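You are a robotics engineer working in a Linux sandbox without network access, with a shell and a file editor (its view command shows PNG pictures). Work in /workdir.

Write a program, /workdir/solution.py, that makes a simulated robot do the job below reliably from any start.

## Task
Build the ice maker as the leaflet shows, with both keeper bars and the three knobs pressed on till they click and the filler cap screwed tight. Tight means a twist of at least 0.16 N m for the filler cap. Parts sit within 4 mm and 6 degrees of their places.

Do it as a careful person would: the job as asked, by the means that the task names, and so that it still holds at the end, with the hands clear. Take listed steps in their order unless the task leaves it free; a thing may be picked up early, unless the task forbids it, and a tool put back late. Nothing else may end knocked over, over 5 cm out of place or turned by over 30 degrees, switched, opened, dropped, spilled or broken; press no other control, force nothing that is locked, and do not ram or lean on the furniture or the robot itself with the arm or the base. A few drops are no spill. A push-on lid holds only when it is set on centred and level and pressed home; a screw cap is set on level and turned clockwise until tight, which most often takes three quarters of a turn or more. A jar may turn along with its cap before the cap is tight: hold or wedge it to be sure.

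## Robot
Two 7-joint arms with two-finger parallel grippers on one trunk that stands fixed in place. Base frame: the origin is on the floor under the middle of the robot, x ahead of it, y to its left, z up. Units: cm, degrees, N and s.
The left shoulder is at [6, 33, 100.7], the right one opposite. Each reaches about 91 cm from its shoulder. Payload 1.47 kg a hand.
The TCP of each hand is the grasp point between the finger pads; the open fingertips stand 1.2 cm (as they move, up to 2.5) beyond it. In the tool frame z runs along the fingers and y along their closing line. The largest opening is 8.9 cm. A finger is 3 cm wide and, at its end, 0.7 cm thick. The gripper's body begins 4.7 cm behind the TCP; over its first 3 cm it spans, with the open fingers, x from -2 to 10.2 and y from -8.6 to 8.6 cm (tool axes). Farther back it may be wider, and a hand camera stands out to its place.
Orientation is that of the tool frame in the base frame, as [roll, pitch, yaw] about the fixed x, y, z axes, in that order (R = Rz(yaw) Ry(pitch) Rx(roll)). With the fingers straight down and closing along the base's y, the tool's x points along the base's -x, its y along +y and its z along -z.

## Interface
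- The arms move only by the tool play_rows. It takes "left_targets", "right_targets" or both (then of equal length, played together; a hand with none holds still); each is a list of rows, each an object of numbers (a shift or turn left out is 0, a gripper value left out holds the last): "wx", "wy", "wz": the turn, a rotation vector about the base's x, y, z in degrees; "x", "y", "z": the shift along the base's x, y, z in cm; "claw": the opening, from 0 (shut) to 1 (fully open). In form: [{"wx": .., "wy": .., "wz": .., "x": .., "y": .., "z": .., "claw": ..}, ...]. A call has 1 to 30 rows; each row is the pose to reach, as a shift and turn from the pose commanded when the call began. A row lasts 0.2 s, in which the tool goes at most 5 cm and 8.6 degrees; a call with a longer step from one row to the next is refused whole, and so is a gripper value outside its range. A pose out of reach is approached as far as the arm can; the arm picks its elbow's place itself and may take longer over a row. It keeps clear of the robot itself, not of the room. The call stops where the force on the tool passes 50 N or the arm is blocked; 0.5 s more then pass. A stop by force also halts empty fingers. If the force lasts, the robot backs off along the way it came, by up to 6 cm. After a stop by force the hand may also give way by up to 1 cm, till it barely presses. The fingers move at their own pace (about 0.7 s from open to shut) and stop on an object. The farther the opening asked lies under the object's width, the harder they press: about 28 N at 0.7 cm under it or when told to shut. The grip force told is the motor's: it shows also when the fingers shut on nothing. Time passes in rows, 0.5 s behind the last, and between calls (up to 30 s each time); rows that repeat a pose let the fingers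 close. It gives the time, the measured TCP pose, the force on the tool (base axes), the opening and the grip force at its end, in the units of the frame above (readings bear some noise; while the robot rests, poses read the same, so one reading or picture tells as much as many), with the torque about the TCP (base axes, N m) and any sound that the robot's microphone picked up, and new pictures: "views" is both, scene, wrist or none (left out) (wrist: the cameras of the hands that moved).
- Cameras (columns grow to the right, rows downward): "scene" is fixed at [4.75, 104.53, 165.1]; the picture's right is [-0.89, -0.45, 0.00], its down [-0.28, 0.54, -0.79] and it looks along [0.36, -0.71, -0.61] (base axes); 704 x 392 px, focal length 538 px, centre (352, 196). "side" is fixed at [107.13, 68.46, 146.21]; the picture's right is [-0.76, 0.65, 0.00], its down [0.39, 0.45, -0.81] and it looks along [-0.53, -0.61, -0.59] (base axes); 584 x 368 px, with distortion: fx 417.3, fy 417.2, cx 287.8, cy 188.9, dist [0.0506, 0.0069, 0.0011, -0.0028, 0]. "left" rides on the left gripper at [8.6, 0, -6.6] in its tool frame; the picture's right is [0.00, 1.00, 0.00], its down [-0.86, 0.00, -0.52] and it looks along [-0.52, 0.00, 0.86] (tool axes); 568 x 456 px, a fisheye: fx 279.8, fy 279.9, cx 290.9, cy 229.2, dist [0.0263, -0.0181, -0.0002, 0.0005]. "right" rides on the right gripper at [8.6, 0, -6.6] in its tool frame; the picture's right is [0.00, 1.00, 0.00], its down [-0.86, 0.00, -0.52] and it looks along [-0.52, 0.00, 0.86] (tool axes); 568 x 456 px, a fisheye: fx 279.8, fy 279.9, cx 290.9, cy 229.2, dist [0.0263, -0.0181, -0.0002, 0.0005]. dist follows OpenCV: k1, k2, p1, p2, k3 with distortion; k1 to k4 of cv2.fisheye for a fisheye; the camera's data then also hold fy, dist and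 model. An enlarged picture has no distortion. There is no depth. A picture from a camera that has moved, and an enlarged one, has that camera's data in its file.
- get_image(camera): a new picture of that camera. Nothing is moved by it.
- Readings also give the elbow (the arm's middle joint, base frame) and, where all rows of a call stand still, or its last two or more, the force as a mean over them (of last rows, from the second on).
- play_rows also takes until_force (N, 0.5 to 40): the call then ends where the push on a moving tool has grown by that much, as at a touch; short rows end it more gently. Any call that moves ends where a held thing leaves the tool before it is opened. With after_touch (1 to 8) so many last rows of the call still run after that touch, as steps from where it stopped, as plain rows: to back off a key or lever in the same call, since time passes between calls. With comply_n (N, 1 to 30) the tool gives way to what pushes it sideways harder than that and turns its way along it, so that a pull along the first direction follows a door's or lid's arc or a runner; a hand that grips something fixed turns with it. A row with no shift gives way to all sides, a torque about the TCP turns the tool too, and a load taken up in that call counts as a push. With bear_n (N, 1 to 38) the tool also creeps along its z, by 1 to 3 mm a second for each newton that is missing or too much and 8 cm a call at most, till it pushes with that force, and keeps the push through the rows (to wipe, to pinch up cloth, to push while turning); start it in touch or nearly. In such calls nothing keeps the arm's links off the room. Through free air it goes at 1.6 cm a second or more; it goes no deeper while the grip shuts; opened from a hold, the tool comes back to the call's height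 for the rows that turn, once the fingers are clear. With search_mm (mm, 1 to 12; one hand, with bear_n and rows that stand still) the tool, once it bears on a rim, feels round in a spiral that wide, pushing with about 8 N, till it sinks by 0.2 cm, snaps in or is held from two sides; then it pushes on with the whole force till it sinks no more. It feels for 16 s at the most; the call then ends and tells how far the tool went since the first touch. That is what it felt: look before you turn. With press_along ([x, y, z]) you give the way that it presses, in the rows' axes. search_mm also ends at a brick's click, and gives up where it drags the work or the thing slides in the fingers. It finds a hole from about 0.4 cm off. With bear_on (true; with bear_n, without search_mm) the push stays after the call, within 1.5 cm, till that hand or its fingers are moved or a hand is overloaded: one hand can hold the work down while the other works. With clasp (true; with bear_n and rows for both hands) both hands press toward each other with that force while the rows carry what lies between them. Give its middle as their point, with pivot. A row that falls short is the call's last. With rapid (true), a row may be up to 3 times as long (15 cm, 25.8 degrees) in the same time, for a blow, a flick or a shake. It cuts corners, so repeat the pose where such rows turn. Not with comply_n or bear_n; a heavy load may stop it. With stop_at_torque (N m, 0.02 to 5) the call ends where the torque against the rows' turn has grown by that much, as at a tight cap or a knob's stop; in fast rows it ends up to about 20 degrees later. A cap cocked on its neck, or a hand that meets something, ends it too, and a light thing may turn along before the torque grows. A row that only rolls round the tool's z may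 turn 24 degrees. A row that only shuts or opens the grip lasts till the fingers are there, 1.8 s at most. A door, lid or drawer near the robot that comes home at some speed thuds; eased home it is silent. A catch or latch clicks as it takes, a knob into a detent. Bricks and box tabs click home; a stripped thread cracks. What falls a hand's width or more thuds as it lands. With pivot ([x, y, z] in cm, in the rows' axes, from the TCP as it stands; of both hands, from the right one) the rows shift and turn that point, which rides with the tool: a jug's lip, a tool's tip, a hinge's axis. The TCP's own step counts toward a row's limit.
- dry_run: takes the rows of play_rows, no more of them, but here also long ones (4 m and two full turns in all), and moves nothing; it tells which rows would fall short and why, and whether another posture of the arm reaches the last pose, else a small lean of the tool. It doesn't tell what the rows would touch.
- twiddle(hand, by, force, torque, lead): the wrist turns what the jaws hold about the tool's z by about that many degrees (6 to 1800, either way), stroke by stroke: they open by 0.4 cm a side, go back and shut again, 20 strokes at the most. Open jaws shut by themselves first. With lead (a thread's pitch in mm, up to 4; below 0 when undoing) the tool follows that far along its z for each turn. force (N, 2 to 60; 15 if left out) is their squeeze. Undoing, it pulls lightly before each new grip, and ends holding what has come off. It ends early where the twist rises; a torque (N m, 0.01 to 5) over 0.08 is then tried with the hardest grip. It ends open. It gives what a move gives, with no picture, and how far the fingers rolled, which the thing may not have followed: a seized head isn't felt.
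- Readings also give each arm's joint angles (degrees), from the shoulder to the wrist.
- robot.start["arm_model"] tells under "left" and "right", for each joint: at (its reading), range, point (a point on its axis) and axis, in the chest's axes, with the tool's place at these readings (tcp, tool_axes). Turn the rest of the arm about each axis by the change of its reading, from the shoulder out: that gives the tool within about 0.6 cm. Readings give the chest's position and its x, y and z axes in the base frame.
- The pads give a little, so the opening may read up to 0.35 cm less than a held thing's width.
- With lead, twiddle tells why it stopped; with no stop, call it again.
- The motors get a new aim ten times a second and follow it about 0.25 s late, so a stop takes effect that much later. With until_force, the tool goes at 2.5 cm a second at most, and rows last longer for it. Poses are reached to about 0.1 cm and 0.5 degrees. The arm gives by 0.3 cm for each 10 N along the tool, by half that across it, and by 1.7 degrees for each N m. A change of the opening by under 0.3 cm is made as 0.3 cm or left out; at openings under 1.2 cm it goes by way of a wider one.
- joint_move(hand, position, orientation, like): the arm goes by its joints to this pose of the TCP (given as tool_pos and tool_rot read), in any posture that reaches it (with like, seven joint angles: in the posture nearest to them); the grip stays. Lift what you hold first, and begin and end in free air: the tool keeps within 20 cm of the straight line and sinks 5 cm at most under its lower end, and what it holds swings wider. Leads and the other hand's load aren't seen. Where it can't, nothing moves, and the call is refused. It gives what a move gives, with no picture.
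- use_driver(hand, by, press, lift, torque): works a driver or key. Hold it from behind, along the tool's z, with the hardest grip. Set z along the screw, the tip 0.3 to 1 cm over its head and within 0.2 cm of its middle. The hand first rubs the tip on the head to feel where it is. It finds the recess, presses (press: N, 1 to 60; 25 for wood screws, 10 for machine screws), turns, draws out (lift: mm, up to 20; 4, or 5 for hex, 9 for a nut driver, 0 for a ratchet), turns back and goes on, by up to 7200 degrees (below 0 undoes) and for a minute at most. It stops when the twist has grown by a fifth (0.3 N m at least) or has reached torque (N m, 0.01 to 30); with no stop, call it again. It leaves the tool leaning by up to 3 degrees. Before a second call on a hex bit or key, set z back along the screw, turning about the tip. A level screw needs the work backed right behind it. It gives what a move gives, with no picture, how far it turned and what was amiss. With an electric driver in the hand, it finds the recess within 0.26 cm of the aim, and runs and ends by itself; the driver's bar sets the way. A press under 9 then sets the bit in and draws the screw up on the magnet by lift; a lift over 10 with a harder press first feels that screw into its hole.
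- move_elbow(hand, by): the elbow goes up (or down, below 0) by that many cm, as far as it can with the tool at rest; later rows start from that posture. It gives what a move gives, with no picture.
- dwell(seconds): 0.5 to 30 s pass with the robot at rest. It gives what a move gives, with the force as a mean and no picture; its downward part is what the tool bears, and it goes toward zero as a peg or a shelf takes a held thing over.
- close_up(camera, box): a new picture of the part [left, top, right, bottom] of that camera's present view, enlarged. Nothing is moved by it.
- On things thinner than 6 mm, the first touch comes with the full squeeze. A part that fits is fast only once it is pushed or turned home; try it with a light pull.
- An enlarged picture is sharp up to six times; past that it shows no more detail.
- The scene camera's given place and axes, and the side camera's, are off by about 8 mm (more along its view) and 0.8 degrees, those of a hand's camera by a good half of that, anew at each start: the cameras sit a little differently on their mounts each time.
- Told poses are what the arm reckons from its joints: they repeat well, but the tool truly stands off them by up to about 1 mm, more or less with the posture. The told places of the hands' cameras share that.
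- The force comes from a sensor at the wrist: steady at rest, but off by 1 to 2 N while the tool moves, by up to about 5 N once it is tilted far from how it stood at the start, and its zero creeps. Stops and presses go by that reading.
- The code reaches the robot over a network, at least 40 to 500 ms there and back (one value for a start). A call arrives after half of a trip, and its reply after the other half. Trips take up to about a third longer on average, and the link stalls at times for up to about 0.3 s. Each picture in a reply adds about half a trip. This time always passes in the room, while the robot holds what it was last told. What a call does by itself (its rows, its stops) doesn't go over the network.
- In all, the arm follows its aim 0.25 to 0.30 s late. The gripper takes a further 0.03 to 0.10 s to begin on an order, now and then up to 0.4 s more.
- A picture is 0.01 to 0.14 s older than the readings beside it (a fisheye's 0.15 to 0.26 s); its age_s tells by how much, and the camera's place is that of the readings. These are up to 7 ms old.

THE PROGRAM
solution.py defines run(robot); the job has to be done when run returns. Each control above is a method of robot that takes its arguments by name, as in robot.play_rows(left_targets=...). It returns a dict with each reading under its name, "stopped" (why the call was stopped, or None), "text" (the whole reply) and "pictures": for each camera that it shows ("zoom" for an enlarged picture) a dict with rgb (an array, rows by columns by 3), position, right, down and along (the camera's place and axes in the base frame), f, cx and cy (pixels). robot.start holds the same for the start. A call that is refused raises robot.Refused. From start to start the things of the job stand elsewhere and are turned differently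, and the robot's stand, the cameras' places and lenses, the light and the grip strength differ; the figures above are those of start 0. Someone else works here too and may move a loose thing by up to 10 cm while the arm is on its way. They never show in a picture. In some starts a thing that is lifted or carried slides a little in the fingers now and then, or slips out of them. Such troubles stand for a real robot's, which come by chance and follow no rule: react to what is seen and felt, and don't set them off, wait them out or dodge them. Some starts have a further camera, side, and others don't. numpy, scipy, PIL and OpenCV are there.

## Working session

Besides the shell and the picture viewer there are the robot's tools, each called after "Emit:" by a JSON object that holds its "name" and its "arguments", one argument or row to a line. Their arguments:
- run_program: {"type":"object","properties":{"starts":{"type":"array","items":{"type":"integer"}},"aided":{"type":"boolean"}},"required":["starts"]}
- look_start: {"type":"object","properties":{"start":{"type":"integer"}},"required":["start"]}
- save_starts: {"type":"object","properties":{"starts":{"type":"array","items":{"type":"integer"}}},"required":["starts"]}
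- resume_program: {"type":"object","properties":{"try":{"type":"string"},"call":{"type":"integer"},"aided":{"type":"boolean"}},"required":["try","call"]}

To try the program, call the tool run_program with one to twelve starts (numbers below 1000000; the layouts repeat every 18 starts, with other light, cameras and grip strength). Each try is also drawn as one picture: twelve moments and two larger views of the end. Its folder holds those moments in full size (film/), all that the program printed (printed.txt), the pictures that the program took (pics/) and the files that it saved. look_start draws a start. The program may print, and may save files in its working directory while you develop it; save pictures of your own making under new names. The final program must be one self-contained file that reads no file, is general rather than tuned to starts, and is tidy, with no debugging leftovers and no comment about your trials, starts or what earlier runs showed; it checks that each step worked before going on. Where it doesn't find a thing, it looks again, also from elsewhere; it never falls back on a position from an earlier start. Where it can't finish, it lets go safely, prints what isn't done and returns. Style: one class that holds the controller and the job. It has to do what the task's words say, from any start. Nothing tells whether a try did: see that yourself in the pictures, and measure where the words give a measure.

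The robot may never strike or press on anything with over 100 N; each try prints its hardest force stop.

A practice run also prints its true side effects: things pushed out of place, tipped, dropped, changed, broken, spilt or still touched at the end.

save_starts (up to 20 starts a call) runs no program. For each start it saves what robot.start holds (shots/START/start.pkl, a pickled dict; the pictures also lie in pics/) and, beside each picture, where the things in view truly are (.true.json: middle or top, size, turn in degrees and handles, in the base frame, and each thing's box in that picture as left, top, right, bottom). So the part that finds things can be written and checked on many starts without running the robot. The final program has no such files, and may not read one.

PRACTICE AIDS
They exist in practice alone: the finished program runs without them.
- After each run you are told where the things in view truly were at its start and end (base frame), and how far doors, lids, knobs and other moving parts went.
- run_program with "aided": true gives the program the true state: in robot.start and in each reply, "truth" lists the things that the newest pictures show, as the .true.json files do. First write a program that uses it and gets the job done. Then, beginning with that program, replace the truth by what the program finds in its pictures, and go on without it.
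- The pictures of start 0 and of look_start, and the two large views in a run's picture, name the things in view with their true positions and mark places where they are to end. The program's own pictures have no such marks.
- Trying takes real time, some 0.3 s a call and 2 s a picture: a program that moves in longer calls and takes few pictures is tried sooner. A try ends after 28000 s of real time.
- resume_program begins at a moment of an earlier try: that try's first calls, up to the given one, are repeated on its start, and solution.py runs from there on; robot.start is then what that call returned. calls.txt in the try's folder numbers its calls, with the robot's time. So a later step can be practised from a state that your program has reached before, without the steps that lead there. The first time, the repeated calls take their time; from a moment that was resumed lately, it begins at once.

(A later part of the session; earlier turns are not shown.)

```bash
cd /workdir; cat p3_job.py
```

```text
# ---------------------------------------------------------------------------- the parts

def grips(place, headings, width, leans=(0, 12, 24)):
    """Tool poses in a part's axes. A lean adds reach and leaves the fingertips where they are."""
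    tip = fingertip(width)
    return [downward(vec(*place) + Z * (1.5 * np.sin(np.radians(lean)) - tip), heading, lean)
            @ pose(-tip * Z) for lean in leans for heading in headings]


def part(name, shape, hand, grips, opening, width, twins=(0,), base=0, aim=(0, 0, 7), back=0):
    """`opening` and `width` are the jaws' before and in the grip, `twins` the yaws at which the
    part is the same, `base` its origin's height over what it lies on. It is aimed from `aim` off
    its seat, and `back` farther from the camera, so that both show."""
    places = shape.edges[:, :3]
    size = np.ptp(places, axis=0)
    is_round, is_long = len(twins) > 2, size.max() > 10
    step = 360 if is_round else 3 if is_long else 15
    return Record(name=name, shape=shape, hand=hand, grips=grips, opening=opening, width=width,
                  twins=twins, base=base, aim=vec(*aim), back=back, is_round=is_round,
                  is_long=is_long, apart=max(2.5, 0.8 * size[:2].min()), widest=width + 0.3,
                  yaws=range(0, 360 // len(twins), step))


def extent(part, m):
    return carried(m, part.shape.edges[:, :3])


def fallen(upright, tilt, middle, width, tipping=80, yaw=0):
    """A part that has come to lie tilted about the x axis, and is righted by `tipping` it back.

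    Its origin is the point `middle` at which it is gripped: a round part across that axis, with a
    hand that leans, and a long part, which is first turned by `yaw`, with a hand that rolls.
    """
    lie = pose(turn=X * tilt) @ pose(turn=Z * yaw) @ pose(-vec(*middle))
    on_end = tilt == 180 or upright is KNOB
    if upright.is_long:
        holds = [pose(turn=X * (tilt - 90)) @ downward((0, 0, 0), heading) for heading in (0, 180)]
    else:
        holds = [downward((0, 0, 0), 90, -25), downward((0, 0, 0), 270, tipping - 25)][:2 - on_end]
    way = part(upright.name, placed(upright.shape, lie), upright.hand,
               [hold @ pose((0.3 - fingertip(width)) * Z) for hold in holds], width + 2, width,
               ANY_YAW if on_end else (0,), base=-extent(upright, lie)[:, 2].min())
    way.tipping = tipping
    return way


def hemmed_in(way):
    """A small part that lies too near the frame for its usual grips. A leaning hand takes it from
    any side, whichever way it lies, to lay it down elsewhere."""
    places = way.shape.edges[:, :3]
    foot = (places.min(0) + places.max(0)) / 2 * (1, 1, 0) - way.base * Z
    holds = [downward(foot + height * Z, heading, lean) @ pose(-2.1 * Z)
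             for lean, height in ((-25, 1.3), (35, 1.5), (55, 1.75)) for heading in range(0, 360, 15)]
    way = part(way.name, way.shape, way.hand, holds, np.ptp(places, axis=0).max() + 2.4, 1.0,
               base=way.base)
    way.tipping, way.widest = 0, way.opening - 0.5
    return way


ANY_YAW = range(0, 360, 30)
FRAME = part("frame", frame_model(), "left",
             grips((0, 6.3, 8.7), (0, 180), 1.4) + grips((0, -6.3, 8.7), (0, 180), 1.4),
             4.5, 1.4)
DRAWER = part("drawer", drawer_model(), "left", grips((0, -7.15, 3.6), (0, 180), 1.7, (0, 12)),
              4.0, 1.68, aim=(0, -15.4, 0.9))
TRAY = part("tray", tray_model(), "right", grips((0, 0, 4.8), (270, 90), 0.4),
            2.5, 0.4, aim=(0, 0, 6))
BAR = part("keeper bar", bar_model(), "right", grips((0, 0, 2.75), (180,), 1.4),
           2.8, 1.4, (0, 180), aim=(0, 0, 3.6))
KNOB = part("knob", knob_model(), "right",
            grips((0, -0.4, 1.55), (270,), 2.7, (0, 25)) + grips((0, -0.4, 1.55), (90,), 2.7, (0,)),
            4.2, 2.68, base=1.39, aim=(0, -3.6, 0))
COVER = part("cover", cover_model(), "left", grips((0, 0, 4.5), (270, 90), 4.2),
             6.5, 4.2, (0, 180), back=6)
STRAINER = part("strainer", strainer_model(), "right", grips((0, 0, 4.3), (215,), 1.0),
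                3.0, 1.0, ANY_YAW, back=4)
CAP = part("filler cap", cap_model(), "right", grips((0, 0, 2.9), (215,), 4.9),
           7.5, 4.92, ANY_YAW, back=4)
CAP_ON_NECK = part(CAP.name, CAP.shape, "left", grips((0, 0, 2.9), (205,), 4.9, (0,)), 6.5, 4.92)

UPRIGHT = {p.name: p for p in (FRAME, DRAWER, TRAY, BAR, KNOB, COVER, STRAINER, CAP)}
FALLEN = [fallen(KNOB, 90, (0, 0, 0), 2.7), fallen(KNOB, -90, (0, 0, 0), 2.7),
          fallen(STRAINER, 73, (0, 0, 1.6), 3.85), fallen(STRAINER, 141, (0, 0, 1.6), 3.85),
          fallen(CAP, 90, (0, 0, 1.55), 4.92), fallen(CAP, 180, (0, 0, 1.55), 4.92),
          fallen(TRAY, 81, (1.2, 0, 1.1), 2.15, 35, 90), fallen(TRAY, 81, (-1.2, 0, 1.1), 2.15, 35, -90),
          fallen(BAR, 90, (0, 0, 0.6), 1.15, 52)]

COLUMNS = (6.6, 0, -6.6)
SEATS = {  # in the frame's axes
    DRAWER.name: [pose((0, 0, 0.5))],
    TRAY.name: [pose((x, 0, 6.55)) for x in COLUMNS],
    BAR.name: [pose((0, y, 9.2)) for y in (6.3, -6.3)],
    KNOB.name: [pose((x, -8.7, 8.33)) for x in COLUMNS],
    COVER.name: [pose((0, 0, 10.2))],
    STRAINER.name: [pose((0, 0, 12.68))],
    CAP.name: [pose((0, 0, 13.75))],  # before it is turned down
}
HANDLE = placed(DRAWER.shape, SEATS[DRAWER.name][0]).solids
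FOOTPRINT = rectangle(-10.6, 10.6, -7, 7)
FRAME_BULK = [box(-10.6, 10.6, -9.8, 7, 0, 12)]
TABLE_HEIGHT = 74.0
BOARD = 0.8  # thickness of the boards that the parts come on
PRESS_FORCE = 37  # at which a press without a click is given up
CAP_TORQUE = 0.25  # N m, with a margin over what counts as tight
POSE_SCATTER = (0.04, 0.1)  # cm and degrees, of the hand's told pose
ON_PARTS, ON_FRAME = 2.8, (6.5, 9, 12.3)  # heights at which a falling part may come to rest
OVER_PARTS = 6  # height at which a carried part clears the others
CELL = 0.5  # of the map of the table
WRIST = 24.7  # behind the TCP
EASY_SPAN = 32, 66  # level distances from shoulder to wrist at which the arm works freely

# `swivel` (right and left on the table) keeps the elbow up and off the wall, `posture` starts the
# search for joint angles, and `branch` tells which way the first three joints are to turn.
ARMS = {
    "left": Record(shoulder=vec(6, 33, 0), swivel=(15, 15), posture=(-50, 15, 50, 110, -10, 70, 0),
                   branch=(0, 0, 0), park=downward((42, 42, 104), 180)),
    "right": Record(shoulder=vec(6, -33, 0), swivel=(62, 38), posture=(-90, -55, 95, 110, 55, 75, 0),
                    branch=(-90, -55, 95), park=downward((42, -30, 104), 180)),
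}


def away_from_camera(tool):
    return -unit(tool[:3, 0] * (1, 1, 0))


def above(grasp):
    """The tool pose from which the camera has a part in sight that is gripped at `grasp`."""
    return shifted(grasp, 7 * Z + 3 * away_from_camera(grasp))


# ---------------------------------------------------------------------------- the job

class IceMakerJob:
    """Drives the two arms through the steps of the leaflet."""

    def __init__(self, robot):
        self.robot = robot
        self.state = robot.start
        self.mounts = dict.fromkeys(ARMS, CAMERA_MOUNT)
        self.table = TABLE_HEIGHT
        self.wood = None  # the blueness below which a pixel shows the table
        self.grid = table_grid((55, 5), 50, self.table, CELL)
        self.seen = self.bare = None  # maps of the table
        self.edge = None  # x of the table's near edge
        self.frame = None
        self.stand = None  # where the frame was set down
        self.built = []  # (part, seat)
        self.loose = []  # records of part, pose and score
        self.held = None  # record of part, pose in the tool, and where it was taken
        self.left_at = None  # where the part in work left the hand
        self.upset = False  # whether parts may lie on a wrong side or on other things
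        self.missed = []  # poses at which a grip for the part in work has failed
        self.vacant = []  # flat places that parts were taken from
        self.way_out = None  # (hand, tool pose) to go back to after a setback
        self.clicked = False  # whether a click was heard since the part in work was aimed
        self.cap_tight = False

    # ------------------------------------------------------------------------ kinematics

    def tool(self, hand):
        m = pose(self.state[f"{hand}_tool_pos"])
        m[:3, :3] = Rotation.from_euler("xyz", self.state[f"{hand}_tool_rot"], True).as_matrix()
        return m

    def opening(self, hand):
        return self.state[f"{hand}_gripper_width"]

    def chain(self, hand, angles):
        """The joints' places and axes, and the tool's pose, at these joint angles."""
        arm = self.robot.start["arm_model"][hand]
        m, places, axes = pose(self.state["chest position"]), [], []
        for at, point, axis, angle in zip(arm["at"], arm["point"], arm["axis"], angles):
            places.append(carried(m, point))
            axes.append(m[:3, :3] @ axis)
            m = m @ pose(point, unit(vec(*axis)) * (angle - at)) @ pose(-vec(*point))
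        tool = pose(arm["tcp"])
        tool[:3, :3] = np.transpose(arm["tool_axes"])
        return np.array(places), np.array(axes), m @ tool

    def joints_for(self, hand, goal):
        """Joint angles that reach a tool pose with some room to spare, or None."""
        angles = vec(*ARMS[hand].posture)
        swing = np.radians(np.interp(goal[1, 3], (-15, 5), ARMS[hand].swivel))
        for _ in range(60):
            places, axes, tool = self.chain(hand, angles)
            turn = turn_of(goal @ inv(tool))
            if abs(turn @ axes[6]) > 20:
                angles[6] += turn @ axes[6]
                continue
            miss = np.r_[goal[:3, 3] - tool[:3, 3], 30 * np.radians(turn),
                         10 * (swing - swivel(places))]
            if abs(miss).max() < 0.05:
                return self.best_branch(hand, angles)
            nudged = [places + 1e-4 * np.cross(axis, places - place) * (np.arange(7) > j)[:, None]
                      for j, (place, axis) in enumerate(zip(places, axes))]
            jacobian = np.r_[np.cross(axes, tool[:3, 3] - places).T, 30 * axes.T,
                             [[1e5 * (swivel(p) - swivel(places)) for p in nudged]]]
            step = np.degrees(np.linalg.solve(jacobian.T @ jacobian + 0.5 * np.eye(7),
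                                              jacobian.T @ miss))
            angles += step * min(1, 15 / abs(step).max())
        return None

    def best_branch(self, hand, angles):
        """Of the two ways that the shoulder gives one posture, the one that this arm keeps to."""
        low, high = np.transpose(self.robot.start["arm_model"][hand]["range"])
        twin = angles * (1, -1, 1, 1, 1, 1, 1) + (180, 0, 180, 0, 0, 0, 0)
        angles = min(((a + 180) % 360 - 180 for a in (angles, twin)),
                     key=lambda a: norm(a[:3] - ARMS[hand].branch))
        usable = (angles > low + 6).all() and (angles < high - 6).all() and angles[3] > 22
        return angles if usable else None

    def reaches(self, hand, *goals):
        return all(self.joints_for(hand, goal) is not None for goal in goals)

    def within_reach(self, hand, goal):
        """The pose, drawn toward the shoulder as far as needed, and the joint angles for it."""
        inward = unit((ARMS[hand].shoulder - goal[:3, 3]) * (1, 1, 0))
        for distance in range(0, 20, 2):
            angles = self.joints_for(hand, shifted(goal, inward * distance))
            if angles is not None:
                return shifted(goal, inward * distance), angles
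        raise RuntimeError("out of reach")

    def route(self, hand, goal, rider):
        """Tool poses toward a goal, along which a pose that rides in the hand goes straight.

        They turn the way that the wrist allows, and keep the arm from folding or stretching.
        """
        def outward(tool):
            return (carried(tool, -WRIST * Z) - ARMS[hand].shoulder) * (1, 1, 0)

        start = self.tool(hand)
        end, angles = self.within_reach(hand, goal)
        spin = heading_of(end) - heading_of(start)
        wrist_axis = self.chain(hand, angles)[1][6]
        roll = (angles[6] - self.state[f"{hand}_joint angles"][6]) * np.sign(wrist_axis[2])
        spin += 360 * round((roll - spin) / 360)
        steps = 2 + int(max(abs(spin) / 6.4, norm((end - start)[:2, 3]) / 2.4))
        path = [spun(between(start @ rider, spun(end @ rider, -spin), share), spin * share)
                @ inv(rider) for share in np.linspace(0, 1, steps)]
        for m, even in zip(path, np.linspace(norm(outward(start)), norm(outward(end)), steps)):
            span = norm(outward(m))
            allowed = np.clip(span, min(even, EASY_SPAN[0]), max(even, EASY_SPAN[1]))
            m[:3, 3] += unit(outward(m)) * (allowed - span)
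        return path

    # ------------------------------------------------------------------------ motion

    def command(self, control, **arguments):
        """Has the robot act, keeps its readings and listens for a click."""
        self.state = getattr(self.robot, control)(**arguments)
        self.clicked |= any(line.startswith("heard") and ("snap" in line or "click" in line)
                            for line in self.state["text"].splitlines())

    def move(self, hand, *goals, pace=3.0, spin=6.5, rest=1, opening=None, **options):
        """Goes straight through these tool poses; tells whether something stopped it.

        `pace` and `spin` are the longest shift and turn of a row; `rest` rows stand at the end.
        """
        path, last = [], self.tool(hand)
        for goal in goals:
            distance, angle = gap(last, goal)
            n = int(max(distance / pace, angle / spin)) + 1
            path += [between(last, goal, k / n) for k in range(1, n + 1)]
            last = goal
        path += [last] * rest
        while path:
            start, rows = self.tool(hand), []
            while path and len(rows) < 30 and gap(start, path[0])[1] < 170:
                m = path.pop(0)
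                step = np.r_[m[:3, 3] - start[:3, 3], turn_of(m @ inv(start))]
                rows.append(dict(zip(("x", "y", "z", "wx", "wy", "wz"), step.tolist())))
            if opening is not None:
                rows[0]["claw"] = opening / FULL_OPENING
            self.command("play_rows", **{f"{hand}_targets": rows}, **options)
            if self.state["stopped"]:
                return True
        return False

    def go(self, hand, *goals, **options):
        """A move that must arrive."""
        if self.move(hand, *goals, **options):
            raise RuntimeError(self.state["stopped"])
        if not is_near(self.tool(hand), goals[-1], 2, 5):
            raise RuntimeError("the arm fell short")

    def settle(self, hand, goal):
        for _ in range(3):
            if not is_near(self.tool(hand), goal, 0.04, 0.25):
                self.go(hand, goal)

    def nudge(self, **shifts):
        """Shifts the aims of the named hands, however far a load holds the hands off them."""
< truncated lines 294-823 >
...     unloaded = vec(*self.state["right_contact_force"])
        self.move("right", shifted(self.tool("right"), way), pace=0.25, until_force=6)
        for count in range(1, 13):
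            self.nudge(**steps)
            force = norm(unloaded - self.state["right_contact_force"])
            if self.clicked or force > PRESS_FORCE or self.state["stopped"]:
                break
        if not self.state["stopped"]:
            self.nudge(**{hand: -count * step for hand, step in steps.items()})
        self.move(*self.way_out, pace=1)
        self.way_out = None
        return self.clicked

    def put_back(self):
        held = self.held
        self.carry(held.source)
        self.move_held(shifted(held.source, -1.0 * Z), pace=0.5, until_force=4)
        self.let_go()
        self.loose.append(Record(part=held.part, pose=held.source, score=1))

    def tip_over(self):
        """Lays a part that had fallen on a vacant place, and turns it if it lay on a wrong side."""
        part, grip = self.held.part, inv(self.held.pose)
        self.move_held(shifted(self.held_pose(), -5 * self.tool(part.hand)[:3, 2]), until_force=8)
        goals = [pose(place + 4.5 * Z, Z * yaw) @ pose(turn=X * -part.tipping)
                 for place in self.vacant for yaw in ANY_YAW]
        for goal in sorted(goals, key=lambda m: self.awkwardness(part, shifted(m, -2 * Z) @ grip)):
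            if self.reaches(part.hand, goal @ grip, shifted(goal, 6 * Z) @ grip):
                self.carry(goal)
                self.move_held(goal)
                self.move_held(shifted(goal, -4.6 * Z), pace=0.3, until_force=3)
                self.let_go(-6 * self.tool(part.hand)[:3, 2])
                return
        raise RuntimeError("no room to turn it over")

    def recover(self, hand, keep):
        """Backs off after a setback. A part still held is put back unless it is to be kept."""
        if not self.holds():
            if self.held:
                self.left_at, self.held = self.held_pose(), None
            self.upset |= self.left_at is not None
            self.set_opening(hand, min(FULL_OPENING, self.opening(hand) + 1.5))
        way_out, self.way_out = self.way_out, None
        if way_out:
            self.move(*way_out, pace=1)
        if self.held and not keep:
            self.put_back()

    def attempts(self, hand, what, step, count=6):
        """Tries a step until it goes through."""
        for attempt in range(count + 1):
            try:
                if attempt:
                    self.recover(hand, keep=attempt % 2)
                if attempt == count:
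                    break
                if attempt and not self.held:
                    self.find_frame(hand)
                return step()
            except (RuntimeError, self.robot.Refused) as trouble:
                print(f"{what}: {trouble}")
        raise RuntimeError(f"{what} failed {count} times")

    def check_seat(self, view, part, seat):
        """Judges whether a part that was let go sits in its place; if not, notes it as loose."""
        self.track(view, [(part.shape, self.frame @ seat)])
        found = favoured(*(fit(view, part.shape, self.frame @ seat, (shift,) * 3 + (turn,) * 3,
                               self.in_the_way()) for shift, turn in ((0.12, 1), (0.5, 4))))
        if found and found.agreement > 0.5:
            if is_near(found.pose, self.frame @ seat, 0.33, 3 if part.is_long else 5):
                return
            self.loose.append(Record(part=part, pose=found.pose, score=2))
        raise RuntimeError("it does not sit in its place")

    def bring(self, part, seat):
        """Fetches a part, unless it is held, and aims it at its seat. Returns the grip."""
        for _ in range(5):
            if not self.held:
                self.grasp(*self.locate(part, self.frame @ seat @ pose(part.aim)))
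            if self.held.part is part:
                break
            self.tip_over()
        else:
            raise RuntimeError("it does not come to lie the right way up")
        if gap(self.held_pose(), self.aim_pose(seat))[0] > 6:
            self.carry(self.aim_pose(seat))
        self.aim(seat)
        self.clicked = False
        return inv(self.held.pose)

    # ------------------------------------------------------------------------ the steps

    def move_frame(self, yaw, wish, front, hand):
        """Stands the frame on a free place, in two lifts if no one grip reaches both places."""
        goal = self.free_place(yaw, wish, front, hand)
        if not self.plan_grip(FRAME, self.frame, goal):
            halfway = yaw_of(between(self.frame, goal, 0.5))
            self.lift_frame_to(self.free_place(halfway, (self.edge + 14, wish[1]), 0))
        self.lift_frame_to(goal)

    def lift_frame_to(self, goal):
        def step():
            if not self.held:
                plan = self.examine(FRAME, self.frame, goal)
                if not plan:
                    raise RuntimeError("it is not where it was")
                self.frame = plan[1]
                self.grasp(*plan)
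            rider = self.held.pose
            swept = np.concatenate([carried(tool @ rider, np.r_[FOOTPRINT, FOOTPRINT - Y])
                                    for tool in self.route("left", goal @ inv(rider), rider)])
            is_free = self.room_at(self.room_map(self.bare), swept) > 0.5
            self.carry(goal, 1.5 if is_free else OVER_PARTS)
            self.frame = levelled(self.held_pose(), self.table)
            self.lower(goal, 5)
            self.frame = self.stand = goal
            self.let_go()

        self.attempts("left", "moving the frame", step)
        self.left_at = None

    def stand_frame_for_drawer(self):
        """Turns the frame's opening toward the robot, with room for the drawer in front of it."""
        self.survey()
        for _ in range(3):
            self.move_frame(-90, (max(55, self.edge + 20), 8), 14, "left")
            views = self.attempts("left", "calibrating", lambda: self.calibrate(
                "left", ((180, 31), (270, 5), (90, 45), (20, 0))))
            if self.faces_right(views):
                return
            self.frame = self.frame @ pose(turn=Z * 180)
        raise RuntimeError("the frame's opening is not to be seen")

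    def insert_drawer(self, part, seat):
        """Leads the drawer in as far as the hand can follow it, then pushes it home."""
        if not self.held and not is_near(self.frame, self.stand, 3, 12):
            self.stand_frame_for_drawer()
        elif not self.held and self.left_at is not None and self.push_drawer_home("left"):
            return
        self.bring(part, seat)
        self.settle("left", self.frame @ seat @ pose((0, -14.4, 0.25)) @ inv(self.held.pose))
        self.move_held(self.frame @ seat @ pose((0, -9.5, 0.25)), pace=0.5, until_force=5)
        self.move_held(self.frame @ seat @ pose((0, -9.5, -0.3)), pace=0.2, until_force=3)
        self.let_go()
        if not self.push_drawer_home("left"):
            raise RuntimeError("it is not in the frame")

    def push_drawer_home(self, hand):
        """Pushes with the open fingers beside the handle; tells whether it is seen to be home."""
        def pusher(depth):
            return self.frame @ downward((0, -8.7 - depth, 3.3), 270, 35)

        pushed = False
        for _ in range(5):
            self.fly(hand, shifted(pusher(9), 13 * Z), FULL_OPENING)
            view = self.look(hand, np.r_[extent(FRAME, self.frame),
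                                         extent(DRAWER, self.frame @ pose(-10 * Y))], 1)
            if not self.track(view, spread=1.2):
                self.find_frame(hand)
                continue
            guesses = [self.frame @ pose((0, -depth, 0.5 - depth / 30), X * depth / 5)
                       for depth in range(0, 15, 2)]
            found = best_of(fit(view, DRAWER.shape, m, (0.15, 0.7, 0.1, 1, 0.3, 1.5),
                                [(FRAME.shape, self.frame)], m) for m in guesses)
            if not found or found.agreement < 0.5 or found.tint < 0.5:
                break
            depth = -(inv(self.frame) @ found.pose)[1, 3]
            if depth < (0.6 if pushed else 0.25):
                return True
            if depth > 12.6:
                self.loose.append(Record(part=DRAWER, pose=found.pose, score=2))
                break
            self.go(hand, shifted(pusher(depth + 2), 5 * Z))
            self.way_out = hand, self.tool(hand)
            self.go(hand, pusher(depth + 2), until_force=5)
            self.move(hand, pusher(-0.6), pace=0.4, rest=3, until_force=6)
            self.way_out, pushed = None, True
            self.go(hand, pusher(2.5), shifted(pusher(3), 6 * Z))
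        return False

    def stand_frame_for_parts(self):
        """Turns the frame's front to the right, so that one hand can back what the other presses."""
        self.move_frame(0, (self.edge + 13, -4), 5, "right")
        self.park("left")
        self.attempts("right", "calibrating", lambda: self.calibrate(
            "right", ((180, 31), (90, 5), (270, 45), (270, 0))))
        if not self.attempts("right", DRAWER.name, lambda: self.push_drawer_home("right")):
            print("The drawer is not seen to be home.")
        view = self.overview("right", self.edge + 22, -22)
        for kind in (TRAY, BAR, KNOB, STRAINER, CAP):
            self.take_note(view, kind)

    def insert_resting(self, part, seat):
        """Sets down a part that only lies in its seat, feeling for the seat if it rests high."""
        grip = self.bring(part, seat)
        if self.lower(self.frame @ seat) > 0.3:
            self.move(part.hand, rest=6, bear_n=8, search_mm=3, press_along=[0, 0, -1])
            if (self.held_pose() - self.frame @ seat)[2, 3] > 0.4:
                raise RuntimeError("it rests too high")
        self.let_go()
        self.check_seat(self.hover(part, self.frame @ seat, self.frame @ seat @ grip), part, seat)

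    def insert_bar(self, part, seat):
        self.bring(part, seat)
        if self.lower(self.frame @ seat) > 0.45:
            raise RuntimeError("the holes missed the pegs")
        self.let_go(1.8 * Z)
        if not self.press_home(-1.0 * Z, right=-0.35 * Z):
            self.loose.append(Record(part=part, pose=self.frame @ seat, score=2))
            raise RuntimeError("no click")

    def insert_knob(self, part, seat):
        """Sets a knob on its shaft and presses it home while the left hand backs the frame."""
        def way_left():
            return (self.frame @ seat - self.held_pose())[:3, 3] @ inward

        grip = self.bring(part, seat)
        inward = self.frame[:3, 1]
        brace = self.frame @ downward((0.9 * seat[0, 3], 9.3, 9.2), 270, -20)
        self.fly("left", shifted(brace, 2.5 * inward), 4)
        self.move("left", brace, pace=0.5, until_force=3)
        try:
            self.settle("right", self.frame @ seat @ pose(-2.2 * Y) @ grip)
            self.move_held(self.frame @ seat @ pose(0.5 * Y), pace=0.25, until_force=7)
            if way_left() > 0.3:
                self.move("right", rest=6, bear_n=12, search_mm=3, press_along=inward.tolist())
            if way_left() > 0.45:
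                raise RuntimeError("the bore missed the shaft")
            self.let_go((carried(grip, 2.4 * Z)[1] + 4.1) * -inward)
            clicked = self.press_home(2 * inward, right=0.4 * inward, left=-0.45 * inward)
        finally:
            self.move("left", shifted(brace, 4 * inward))
        view = self.view_frame("right", yaw_of(self.frame) + 270, 20)
        if not self.track(view, spread=1.2):
            self.find_frame("right")
        if not clicked:
            self.check_seat(view, part, seat)

    def screw_cap(self):
        """Turns the cap down in strokes, pressing so that the frame does not turn along."""
        def twist():
            return self.state["left_torque"][2] - unloaded

        self.park("right")
        part, grip = CAP_ON_NECK, CAP_ON_NECK.grips[0]
        at = self.frame @ SEATS[CAP.name][0]
        found = fit(self.hover(part, at, at @ grip), part.shape, at, (0.4, 0.4, 0.3, 2, 2, 0.1))
        if not found or found.agreement < 0.6:
            raise RuntimeError("it is not to be seen on the neck")
        start = levelled(found.pose) @ grip
        self.go("left", shifted(start, 4 * Z))
        self.way_out = "left", self.tool("left")
        self.go("left", start, until_force=5)
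        for _ in range(9):
            self.settle("left", start)
            unloaded = self.state["left_torque"][2]
            self.set_opening("left", 0)
            if self.move("left", spun(self.tool("left"), -116), spin=4, rest=0, bear_n=10,
                         stop_at_torque=CAP_TORQUE / 2):
                for _ in range(15):
                    self.command("play_rows", left_targets=[{"wz": -1.5}] * 3, bear_n=12)
                    if twist() > CAP_TORQUE:
                        self.cap_tight = True
                        break
            start = pose((self.tool("left") - start)[:3, 3]) @ start
            self.set_opening("left", part.opening)
            if self.cap_tight:
                break
            self.go("left", start, spin=20)
        else:
            raise RuntimeError("it does not get tight")
        self.way_out = None
        self.move("left", shifted(self.tool("left"), 6 * Z))

    def install(self, part, insert):
        """Has `insert` put all parts of a kind in their seats."""
        self.park("left" if part.hand == "right" else "right")
        for seat in SEATS[part.name]:
            self.attempts(part.hand, part.name, lambda: insert(part, seat))
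            self.built.append((part, seat))
            self.keep_best(part, self.missing(part))
            self.left_at, self.missed = None, []

    def build(self):
        self.stand_frame_for_drawer()
        self.install(DRAWER, self.insert_drawer)
        self.stand_frame_for_parts()
        self.install(TRAY, self.insert_resting)
        self.install(BAR, self.insert_bar)
        self.install(KNOB, self.insert_knob)
        self.install(COVER, self.insert_resting)
        self.install(STRAINER, self.insert_resting)
        self.install(CAP, self.insert_resting)
        self.attempts("left", "screwing the cap", self.screw_cap, count=3)

    def run(self):
        def lay_down():
            if self.held:
                self.recover(self.held.part.hand, keep=False)

        for stage in (self.build, lay_down, lambda: self.park("right"), lambda: self.park("left")):
            try:
                stage()
            except (RuntimeError, self.robot.Refused) as trouble:
                print(f"Stopped: {trouble}")
        undone = [kind.name for kind in (DRAWER, TRAY, BAR, KNOB, COVER, STRAINER, CAP)
                  if self.missing(kind)] + ["screwing the cap tight"] * (not self.cap_tight)
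        print("Not done: " + ", ".join(undone) if undone else "The ice maker is built.")


def run(robot):
    IceMakerJob(robot).run()
```

```bash
cd /workdir; sed -n 290,570p p3_job.py
```

```text
                self.go(hand, goal)

    def nudge(self, **shifts):
        """Shifts the aims of the named hands, however far a load holds the hands off them."""
        n = int(max(map(norm, shifts.values())) / 0.3) + 1
        shares = np.minimum(np.arange(1, n + 3) / n, 1)
        self.command("play_rows", **{
            f"{hand}_targets": [dict(zip("xyz", (share * shift).tolist())) for share in shares]
            for hand, shift in shifts.items()})

    def set_opening(self, hand, opening):
        self.command("play_rows", **{f"{hand}_targets": [{"claw": opening / FULL_OPENING}]})

    def fly(self, hand, goal, opening=None):
        """Takes the empty hand to a pose: straight if near, else through the free air above."""
        if not is_near(self.tool(hand), goal, 8, 30):
            ceiling = self.table + 24
            if self.tool(hand)[2, 3] < ceiling - 1:
                start = self.tool(hand)
                self.move(hand, shifted(start, Z * min(6, ceiling - start[2, 3])),
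                          self.within_reach(hand, raised_to(start, ceiling))[0], pace=4, rest=0)
            high, angles = self.within_reach(hand, raised_to(goal, ceiling))
            orientation = Rotation.from_matrix(high[:3, :3]).as_euler("xyz", True)
            try:
                self.command("joint_move", hand=hand, position=high[:3, 3].tolist(),
                             orientation=orientation.tolist(), like=angles.tolist())
            except self.robot.Refused:
                self.move(hand, *self.route(hand, high, pose())[1:])
            if self.state["stopped"]:
                raise RuntimeError(self.state["stopped"])
        self.go(hand, goal, pace=4, opening=opening)

    def approach(self, part, tool):
        """Takes the hand, opened for a part, to a pose or as near above it as the frame allows."""
        if part is not FRAME:
            tool = self.cleared(tool, hand_outline(part.opening, part.opening), Z, 0.5)
        self.fly(part.hand, tool, part.opening)

    def park(self, hand):
        if gap(self.tool(hand), ARMS[hand].park)[0] > 2:
            self.fly(hand, ARMS[hand].park)

    # ------------------------------------------------------------------------ looking

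    def look(self, hand, points, margin):
        """An enlarged picture from the hand's camera that takes in these points and a margin."""
        lens = self.robot.start["pictures"][hand]
        tool = self.tool(hand)
        rays = carried(inv(tool @ self.mounts[hand]), points)
        depths = np.maximum(rays[:, 2:], 3)
        low = np.maximum(((rays[:, :2] - margin) / depths).min(0), (-1.3, -1.3))
        high = np.minimum(((rays[:, :2] + margin) / depths).max(0), (1.3, 0.7))
        low, high = np.minimum(low, high - 0.35), np.maximum(high, low + 0.35)
        flat = np.dstack(np.meshgrid(*np.linspace(low, high, 5).T))
        off_axis = norm(flat, axis=2, keepdims=True) + 1e-9
        pixels = (lens["cx"], lens["cy"]) + lens["f"] * flat * np.arctan(off_axis) / off_axis
        corners = vec(pixels[:, 0, 0].max(), pixels[0, :, 1].max(),
                      pixels[:, -1, 0].min(), pixels[-1, :, 1].min())
        corners = corners.clip(0, lens["rgb"].shape[1::-1] * 2)
        reply = self.robot.close_up(camera=hand, box=corners.astype(int).tolist())
        return make_view(reply["pictures"]["zoom"], tool, self.mounts[hand], self.opening(hand))

    def overview(self, hand, x, y, height=44):
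        """A wide picture from above a place on the table."""
        self.park("left" if hand == "right" else "right")
        tool = downward((x, y, self.table + height), 180, 20) @ pose(-CAMERA_MOUNT[:3, 3])
        self.fly(hand, self.within_reach(hand, tool)[0], FULL_OPENING)
        return self.look(hand, [(x, y, self.table)], 0.62 * height)

    def hover(self, part, at, grasp):
        """A close picture of a part, from above the pose in which it is gripped."""
        self.approach(part, above(grasp))
        return self.look(part.hand, extent(part, at), 2)

    def view_frame(self, hand, heading, lean):
        """A picture of the whole frame, with the hand at this heading and lean."""
        tool = downward(carried(self.frame, 6 * Z), heading, lean) @ pose(-CAMERA_MOUNT[:3, 3])
        tool = shifted(tool, -26 * (tool @ CAMERA_MOUNT)[:3, 2])
        self.fly(hand, self.within_reach(hand, tool)[0], FULL_OPENING)
        return self.look(hand, extent(FRAME, self.frame), 1.5)

    def assembly(self, whole=False):
        """A model of what is built. Unless `whole`, parts with play only hide the others."""
        members = [(p is BAR or p is COVER or whole, placed(p.shape, seat))
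                   for p, seat in self.built]
        return joined([FRAME.shape] + [shape for firm, shape in members if firm],
                      [shape for firm, shape in members if not firm])

    def in_the_way(self):
        return [] if self.frame is None else [(self.assembly(), self.frame)]

    def cleared(self, tool, body, way, margin):
        """The tool pose, shifted along a way until these points of it are clear of the assembly."""
        solids = FRAME_BULK + self.assembly().solids
        while clearance(carried(inv(self.frame) @ tool, body), solids) < margin:
            tool = shifted(tool, way)
        return tool

    def measure(self, view, part, guess):
        """The best fit of a loose part that lies about at the guess, if it is a plausible one.

        It is taken to lie level, on the table or a board, unless another pose fits clearly better.
        """
        def tilted(m, shift, tilt):
            tilts = tilt * (part is not BAR) + 0.1, tilt * (part is not KNOB) + 0.1
            return fit(view, part.shape, m, (0.5, 0.5, shift, *tilts, turn), others, m)

        others = [] if part is FRAME else self.in_the_way()
        yaws, turn = ((0, 180) if part is TRAY else (0,)), 3
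        if not part.is_long and not part.is_round:
            yaws, turn = range(0, 360, 45), 15
        best = level = best_of(fit(view, part.shape, spun(levelled(guess), yaw),
                                   (0.5, 0.5, 0.4, 0.2, 0.2, turn), others) for yaw in yaws)
        if level and part is not FRAME:
            rise = level.pose[2, 3] - part.base - self.table
            height = self.table + part.base + BOARD * (rise > BOARD / 2)
            flat = rise < 2 * BOARD and fit(view, part.shape, levelled(level.pose, height),
                                            (0.3, 0.3, 0.02, 0.1, 0.1, turn / 3), others)
            turned = spun(guess, yaw_of(level.pose) - yaw_of(guess))
            best = favoured(flat, level, tilted(turned, 0.4, 3 if part.is_long else 10))
            if best.agreement < 0.75 and self.upset:
                best = favoured(best, tilted(guess, 0.8, 10), tilted(best.pose, 0.8, 10))
        if not best or best.agreement < 0.5 or (best.tint < 0.55 and part is not DRAWER):
            return None
        best.part = part
        return None if others and self.is_illusion(view, best) else best

    def is_illusion(self, view, found):
        """Whether a find is a piece of the assembly, or lies where the fingers found nothing."""
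        name, back = found.part.name, inv(self.frame)
        seats = [self.frame @ seat for kind, seat in self.built if kind.name == name]
        marks = carried(back @ found.pose, found.part.shape.marks)
        behind = hidden(marks, carried(back, view.camera[:3, 3]), self.assembly().solids, 0.05)
        return (behind.mean() > 0.6 or any(gap(found.pose, seat)[0] < 2.5 for seat in seats)
                or (name == KNOB.name and clearance(marks, HANDLE) < 0.3)
                or sum(gap(found.pose, m)[0] < 1 for m in self.missed) > 1)

    def spot(self, view, part, regions, count):
        """The likeliest parts of a kind in regions (height, centre, radius) of a picture."""
        ways = [UPRIGHT[part.name]] + [way for way in FALLEN if self.upset and way.name == part.name]
        guesses = [(way, guess) for way in ways for height, *region in regions
                   for guess in scan(view, way.shape, pose(Z * (self.table + way.base + height)),
                                     *region, way.yaws, count + 3)]
        if part is DRAWER:  # its model also matches the frame's walls
            guesses = [(way, m) for way, m in guesses if norm((m - self.frame)[:2, 3]) > 9]
        return distinct(filter(None, (self.measure(view, *guess) for guess in guesses)),
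                        part.apart)[:count]

    def in_view(self, view):
        """The centre and radius of the table's part that a picture shows."""
        height, width = view.image.shape[:2]
        ray = view.camera[:3, :3] @ np.r_[(vec(width, height) / 2 - view.centre) / view.f, 1]
        depth = (self.table - view.camera[2, 3]) / ray[2]
        return view.camera[:3, 3] + ray * depth, min(36, 0.6 * depth * width / view.f)

    def missing(self, part):
        return len(SEATS[part.name]) - sum(p is part for p, _ in self.built)

    def known(self, part):
        return [thing for thing in self.loose if thing.part.name == part.name]

    def take_note(self, view, part):
        """Adds what a picture shows of a kind of part to the list of loose things."""
        regions = [(0.6, *self.in_view(view))]
        if self.upset:
            regions.append((ON_PARTS, *self.in_view(view)))
        if self.upset and part is not KNOB and part is not DRAWER:
            regions += [(height, self.frame[:2, 3], 13) for height in ON_FRAME]
        count = self.missing(part) + self.upset
        self.loose += self.spot(view, part, regions, count)
        if self.left_at is not None:
            self.loose += filter(None, [self.measure(view, part, self.left_at)])
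        self.keep_best(part, count)

    def keep_best(self, part, count):
        best = distinct(self.known(part), part.apart)[:count]
        self.loose = [thing for thing in self.loose if thing.part.name != part.name] + best

    def sweep(self, hand, near):
        """Wide pictures of the whole bench, beginning near a place."""
        yield self.overview(hand, *near[:2], height=32)
        ys = (-28, -12, 4) if hand == "right" else (6, 24, 42)
        places = [vec(self.edge + x, y) for x in (10, 26) for y in ys]
        for place in sorted(places, key=lambda place: norm(place - near[:2])):
            yield self.overview(hand, *place, height=36)

    def fit_frame(self, view, guess, spread, others=()):
        return fit(view, self.assembly(), guess, (spread, spread, 0.04, 0.1, 0.1, 4 * spread), others)

    def track(self, view, others=(), spread=0.5):
        """Updates the frame's pose from a picture; tells whether it showed where expected."""
        found = self.fit_frame(view, self.frame, spread, others)
        if not found or found.agreement < 0.65 or found.count < 40:
            return False
        self.frame = levelled(found.pose, self.table)
        return True

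    def find_frame(self, hand):
        """Looks for the frame, with all that is in it, round its last place."""
        for view in self.sweep(hand, self.frame[:3, 3]):
            guesses = scan(view, self.assembly(whole=True), pose(Z * self.table), self.frame[:2, 3],
                           25, yaw_of(self.frame) + np.arange(-87, 90, 3), 6)
            fits = filter(None, (self.fit_frame(view, m, 0.5) for m in [self.frame, *guesses]))
            found = best_of(found for found in fits if found.count > 180)
            if found and found.agreement > (0.55 if is_near(found.pose, self.frame, 1, 4) else 0.8):
                self.frame = levelled(found.pose, self.table)
                return
        raise RuntimeError("the frame is not to be seen")

    def calibrate(self, hand, angles):
        """Finds how the camera sits on the hand, from views of the frame at these (heading, lean).

        This also gives the frame's pose and the table's height. Returns the views.
        """
        views = [self.view_frame(hand, heading, lean) for heading, lean in angles]
        mount, frame = self.mounts[hand], self.frame
        table_doubt = 0.15 if self.table == TABLE_HEIGHT else 0.03

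        def misses(values, shots):
            error, standing = pose(values[:3], values[3:6]), pose(values[6:9], Z * values[9])
            rows = [values[:6] / 0.5, [(values[8] - self.table) / table_doubt]]
            for view, found in shots:
                m = view.camera @ inv(error) @ inv(view.camera) @ standing
                miss = np.r_[m[:3, 3] - found.pose[:3, 3], turn_of(m @ inv(found.pose))]
                scatter = inv(found.certainty) + np.diag(np.repeat(POSE_SCATTER, 3) ** 2)
                rows.append(np.linalg.solve(np.linalg.cholesky(scatter), miss))
            return np.concatenate(rows)

        for spread in ((0.7, 0.7, 0.6, 1, 1, 2), (0.15, 0.15, 0.15, 0.4, 0.4, 0.4)):
            shots = [(view, fit(view, FRAME.shape, frame, spread)) for view in views]
            shots = [(view, found) for view, found in shots if found and found.agreement > 0.6]
            best = least_squares(misses, np.r_[np.zeros(6), frame[:3, 3], yaw_of(frame)],
                                 args=(shots,))
            mount, frame = mount @ pose(best.x[:3], best.x[3:6]), pose(best.x[6:9], Z * best.x[9])
            for view in views:
                view.camera = view.tool @ mount
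        if len(shots) < 3 or best.cost > 20:
            raise RuntimeError("the views of the frame disagree")
        self.mounts[hand], self.frame, self.table = mount, frame, frame[2, 3]
        return views

    # ------------------------------------------------------------------------ the table

    def shows_table(self, view, points):
        return blueness(sample(view.image, project(view, points)[None])[0]) < self.wood

    def chart(self, view):
        """Enters in the map where a picture shows bare table."""
        points = self.grid.reshape(-1, 3)
        seen = in_sight(view, points, [(FRAME.shape.solids, self.frame, 0.8)])
        bare = blueness(sample(view.image, project(view, self.grid))) < self.wood
        self.seen |= seen.reshape(bare.shape)
        self.bare |= seen.reshape(bare.shape) & bare

    def covered(self, m, hx, hy):
        """The cells of the map under a rectangle of these half sizes."""
        return (abs(carried(inv(m), self.grid)[..., :2]) < (hx, hy)).all(2)

    def room_map(self, bare):
        """For each cell the distance to the nearest obstacle; below zero within one."""
        free = cv2.medianBlur((bare | (self.grid[..., 0] < self.edge + 1.5)).astype(np.uint8), 3)
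        outside, inside = (cv2.distanceTransform(cells, cv2.DIST_L2, 3) for cells in (free, 1 - free))
        return CELL * (outside - inside)

    def room_at(self, room, points):
        cells = np.round((points[..., :2] - self.grid[0, 0, :2]) / CELL).astype(int)
        cells = cells.clip(0, len(room) - 1)
        return room[cells[..., 1], cells[..., 0]].min(-1)

    def free_place(self, yaw, wish, front, hand="left"):
        """A pose for the frame on bare table near a wished place, with room `front` cm ahead of
        it and within reach of the hand that is to work there."""
        drawers = [self.covered(thing.pose, 11, 9) for thing in self.loose if thing.part is DRAWER]
        taken = np.any([np.zeros_like(self.bare), *drawers], axis=0)
        now, later = self.room_map(self.bare & ~taken), self.room_map(self.bare | taken)
        best, places = None, vec(*wish, self.table) + rectangle(-2, 14, -16, 20)
        stretch = np.maximum(0, norm((places + 6.6 * X - ARMS[hand].shoulder)[:, :2], axis=1) - 71)
        for turn in (0, -8, 8, -16, 16):
            spin = pose(turn=Z * (yaw + turn))
            under = self.room_at(now, places[:, None] + carried(spin, FOOTPRINT))
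            ahead = self.room_at(later, places[:, None]
```

```bash
cd /workdir; sed -n 570,835p p3_job.py
```

```text
            ahead = self.room_at(later, places[:, None]
                                 + carried(spin, rectangle(-10.2, 10.2, -7 - front, -7)))
            cost = 20 * np.maximum(0, 1.5 - under) + 3 * np.maximum(0, 1.5 - ahead) + 3 * stretch \
                + abs(places[:, :2] - wish) @ (0.5, 0.1) + abs(turn) / 8
            if best is None or cost.min() < best[0]:
                best = cost.min(), under[cost.argmin()], shifted(spin, places[cost.argmin()])
        if best[1] < 0.4:
            raise RuntimeError("no room for the frame")
        return best[2]

    def faces_right(self, views):
        """Whether the drawer opening is on the side it is taken to be: the table shows through."""
        flipped, votes = self.frame @ pose(turn=Z * 180), 0
        for view in views:
            for sign, m, other in ((1, self.frame, flipped), (-1, flipped, self.frame)):
                points = carried(m, rectangle(-8, 8, -11, -8))
                through = in_sight(view, points, [(FRAME.shape.solids, m, 0.4)]) \
                    & hidden(carried(inv(other), points), carried(inv(other), view.camera[:3, 3]),
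                             FRAME.shape.solids[1:2], 0)
                votes += sign * (self.shows_table(view, points) - 0.3)[through].sum()
        return votes >= 0

    def survey(self):
        """Finds the frame, the free table round it and the loose parts."""
        views = []
        for x, y in ((52, 8), (62, 0), (44, 16), (56, 28), (48, -10)):
            views.append(self.overview("left", x, y))
            frames = self.spot(views[-1], FRAME, [(0, *self.in_view(views[-1]))], 1)
            if frames and frames[0].score > 1:
                break
        else:
            raise RuntimeError("the frame is not to be seen")
        self.frame = levelled(frames[0].pose, self.table)
        self.wood = 0.62 * np.percentile(blueness(views[0].image), 15)
        self.seen, self.bare = np.zeros((2, *self.grid.shape[:2]), bool)
        self.chart(views[0])
        self.edge = self.grid[0, np.argmax(self.bare.sum(0) > 16), 0]
        views.append(self.overview("left", self.edge + 16, self.frame[1, 3] - 14))
        views.append(self.overview("left", self.edge + 22, 34))
        for view in views:
            self.chart(view)
        self.bare |= ~self.seen & self.covered(self.frame, 18, 14) | self.covered(self.frame, 11.6, 8)
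        if not self.faces_right(views):
            self.frame = self.frame @ pose(turn=Z * 180)
        self.loose = []
        for view in views:
            self.take_note(view, DRAWER)
        self.take_note(views[-1], COVER)

    # ------------------------------------------------------------------------ handling

    def elbow_room(self, part, tool, obstacles):
        """How far the open hand and its camera's sight stay from these (model, pose) in a grip."""
        outline = hand_outline(part.opening, part.width)
        sight = np.linspace((above(tool) @ CAMERA_MOUNT)[:3, 3], tool[:3, 3], 20)[:-4]
        swept = np.r_[carried(tool, outline), carried(above(tool), outline), sight]
        return min([clearance(carried(inv(m), swept), shape.solids) for shape, m in obstacles]
                   + [0.8])

    def awkwardness(self, part, tool, *later):
        """The cost of little room round the open hand, and of a twisted wrist there and later."""
        obstacles = [(thing.part.shape, thing.pose) for thing in self.loose]
        obstacles += [] if part is FRAME else self.in_the_way()
        twist = sum(angle_between(m[:2, 0], (m[:3, 3] - ARMS[part.hand].shoulder)[:2])
                    for m in (tool, *later))
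        return twist / 100 - 6 * self.elbow_room(part, tool, obstacles)

    def plan_grip(self, part, lying, goal):
        """The part, its pose (of those that are alike) and a grip that reaches it and the goal."""
        def tools(start, grip):
            return [start @ grip, goal @ grip] if part is UPRIGHT[part.name] else [start @ grip]

        def cost(option):
            return self.awkwardness(part, *tools(*option)) + angle_between(option[1][:3, 2], -Z) / 8

        options = [(lying @ pose(turn=Z * yaw), grip) for yaw in part.twins for grip in part.grips]
        for option in sorted(options, key=cost):
            places = tools(*option)
            if self.reaches(part.hand, places[0], *(shifted(m, Z * 7) for m in places)):
                return part, *option
        return None

    def plan_pick(self, part, lying, goal):
        """A plan for a grip, or else for drawing the part away from the frame first."""
        def has_room(way, tool):
            return self.elbow_room(way, tool, self.in_the_way()) > 0.2

        plan = self.plan_grip(part, lying, goal)
        if part.is_long or lying[2, 3] > self.table + 4 or plan and has_room(part, plan[1] @ plan[2]):
            return plan
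        way, lying = hemmed_in(part), levelled(lying)
        way.grips = [grip for grip in way.grips if has_room(way, lying @ grip)]
        return self.plan_grip(way, lying, goal) or plan

    def examine(self, part, guess, goal):
        """Measures a loose part from close by. Returns the plan for gripping it, or None."""
        plan = self.plan_pick(part, guess, goal)
        for _ in range(3):
            if not plan:
                break
            way, lying, grip = plan
            view = self.hover(way, lying, lying @ grip)
            fits = [self.measure(view, part, lying)]
            if self.upset and not part.is_long:
                region = lying[2, 3] - part.base - self.table, lying[:2, 3], 6
                fits += self.spot(view, part, [region], 1)
            found = best_of(fits)
            if not found or found.score < 0.9 or (found.key is not None and found.key < 0.4):
                return None
            part = found.part
            plan = self.plan_pick(part, found.pose, goal)
            if plan and is_near(lying @ grip, plan[1] @ plan[2], 2.5, 35):
                break
        return plan

    def locate(self, part, goal):
        """Finds a loose part: where it was noted, or else by looking round.

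        One that has left the hand comes first, as it may lie in the way of the others.
        """
        views, near = None, vec(self.edge + 20, -20 if part.hand == "right" else 35)
        first = self.frame
        if self.left_at is not None:
            near, first = self.left_at[:3, 3], self.left_at
            if all(gap(thing.pose, first)[0] > 2 for thing in self.known(part)):
                self.take_note(self.overview(part.hand, *near[:2], height=32), part)
        while True:
            if self.known(part):
                thing = min(self.known(part),
                            key=lambda t: norm((t.pose - first)[:2, 3]) - 30 * t.score)
                self.loose = [other for other in self.loose if other is not thing]
                plan = self.examine(thing.part, thing.pose, goal)
                if plan:
                    return plan
                near = thing.pose[:3, 3]
                if views is not None:
                    continue
            views = views or self.sweep(part.hand, near)
            view = next(views, None)
            if view is None:
                raise RuntimeError("it is not to be seen")
            self.take_note(view, part)

    def grasp(self, part, lying, grip):
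        hand, goal = part.hand, lying @ grip
        ready = goal @ pose(-5 * Z)
        self.approach(part, ready)
        self.way_out = hand, self.tool(hand)
        self.missed.append(lying)
        if self.move(hand, ready, goal, until_force=5):
            if not is_near(self.tool(hand), goal, 0.5, 3):
                raise RuntimeError("the fingers met something")
            self.move(hand, self.tool(hand) @ pose(-0.15 * Z))
        self.set_opening(hand, 0)
        if not part.width - 0.3 < self.opening(hand) < part.widest:
            raise RuntimeError("the grip missed")
        self.missed.pop()
        self.held = Record(part=part, pose=inv(self.tool(hand)) @ lying, source=lying)
        self.way_out = None
        if part.is_long and hand == "right" and lying[2, 3] < self.table + 1.5 * BOARD:
            self.vacant.append(lying[:3, 3])

    def holds(self):
        return self.held and self.opening(self.held.part.hand) > self.held.part.width - 0.3

    def held_pose(self):
        return self.tool(self.held.part.hand) @ self.held.pose

    def move_held(self, goal, **options):
        """Moves the held part straight to a pose; tells whether something stopped it."""
        stopped = self.move(self.held.part.hand, goal @ inv(self.held.pose), **options)
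        if not self.holds():
            raise RuntimeError("it slipped out")
        return stopped

    def carry(self, goal, lift=OVER_PARTS):
        """Takes the held part over the goal. It goes low and is turned before it reaches the
        frame, so that it takes little harm if it slips."""
        def at_lift(tool):
            return shifted(tool, Z * (self.table + part.base + lift - (tool @ rider)[2, 3]))

        def clear(tool, way):
            return tool if part is FRAME else self.cleared(tool, body, way, 1.5)

        part, rider = self.held.part, self.held.pose
        body = np.r_[extent(part, rider), hand_outline(part.width, part.width)]
        end = goal @ inv(rider)
        end = clear(raised_to(end, at_lift(end)[2, 3]), Z)
        side = self.frame[:3, 1]
        side = side * np.copysign(1, side @ (ARMS[part.hand].shoulder - self.frame[:3, 3]))
        is_beside = side @ (self.held_pose() - self.frame)[:3, 3] > 7
        gate = clear(at_lift(end), side) if is_beside else end
        path = [clear(at_lift(m), Z) for m in self.route(part.hand, gate, rider)]
        path = [raised_to(m, max(other[2, 3] for other in path[max(0, k - 1):k + 2]))
                for k, m in enumerate(path)]
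        self.go(part.hand, self.within_reach(part.hand, path[0])[0], *path[1:],
                raised_to(path[-1], end[2, 3]), self.within_reach(part.hand, end)[0], pace=2.5)

    def aim(self, seat):
        """Holds the part just off its seat, with both measured in one picture."""
        part = self.held.part
        for _ in range(4):
            if self.move_held(self.aim_pose(seat), until_force=6):
                raise RuntimeError("something is in the way")
            self.way_out = part.hand, self.tool(part.hand)
            both = np.r_[extent(part, self.held_pose()), extent(part, self.frame @ seat)]
            view = self.look(part.hand, both, 2 if part.is_long else 4.5)
            self.measure_held(view)
            hides_frame = part is DRAWER
            if not hides_frame and not self.track(view, [(part.shape, self.held_pose())]):
                raise RuntimeError("the frame is not where it was")
            if is_near(self.held_pose(), self.aim_pose(seat), 0.7, 3):
                return
        raise RuntimeError("the aim does not settle")

    def aim_pose(self, seat):
        part, m = self.held.part, self.frame @ seat
        shift = part.back * away_from_camera(m @ inv(self.held.pose))
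        if part is BAR:
            shift = (self.frame - m)[:3, 3] * (0.4, 0.4, 0)
        return shifted(m @ pose(part.aim), shift)

    def measure_held(self, view):
        """Updates how the held part sits between the pads, along which it can slide and turn."""
        part = self.held.part
        spin = 0.5 if part is COVER else 0.05  # only its round neck can turn about the tool's axis
        best = favoured(*(fit(view, part.shape, self.held_pose(),
                              (slide, 0.04, slide, 0.5, turn, max(0.4, spin * turn)),
                              axes=view.tool @ pose(2 * Z))
                          for slide, turn in ((0.05, 1), (0.25, 3), (0.7, 10))))
        if best is None or best.agreement < 0.5:
            raise RuntimeError("it does not sit in the fingers as it should")
        self.held.pose = inv(view.tool) @ best.pose

    def lower(self, goal, force=4):
        """Lets the held part down on a pose; returns how far above it the part came to rest."""
        self.settle(self.held.part.hand, shifted(goal, Z * 2.2) @ inv(self.held.pose))
        self.move_held(shifted(goal, -0.4 * Z), pace=0.25, until_force=force)
        return (self.held_pose() - goal)[2, 3]

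    def let_go(self, retreat=5 * Z):
        part, self.left_at = self.held.part, self.held_pose()
        self.held = self.way_out = None
        self.set_opening(part.hand, part.opening)
        self.move(part.hand, shifted(self.tool(part.hand), retreat))

    def press_home(self, way, **steps):
        """Presses with the shut right fingers on a part that lies at `way`, harder by these steps
        of the hands, and eases off again. Tells whether it has clicked."""
        self.way_out = "right", self.tool("right")
        self.set_opening("right", 0)
        if self.opening("right") > 0.5:
            raise RuntimeError("the fingers caught it again")
        unloaded = vec(*self.state["right_contact_force"])
        self.move("right", shifted(self.tool("right"), way), pace=0.25, until_force=6)
        for count in range(1, 13):
            self.nudge(**steps)
            force = norm(unloaded - self.state["right_contact_force"])
            if self.clicked or force > PRESS_FORCE or self.state["stopped"]:
                break
        if not self.state["stopped"]:
            self.nudge(**{hand: -count * step for hand, step in steps.items()})
        self.move(*self.way_out, pace=1)
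        self.way_out = None
        return self.clicked
```

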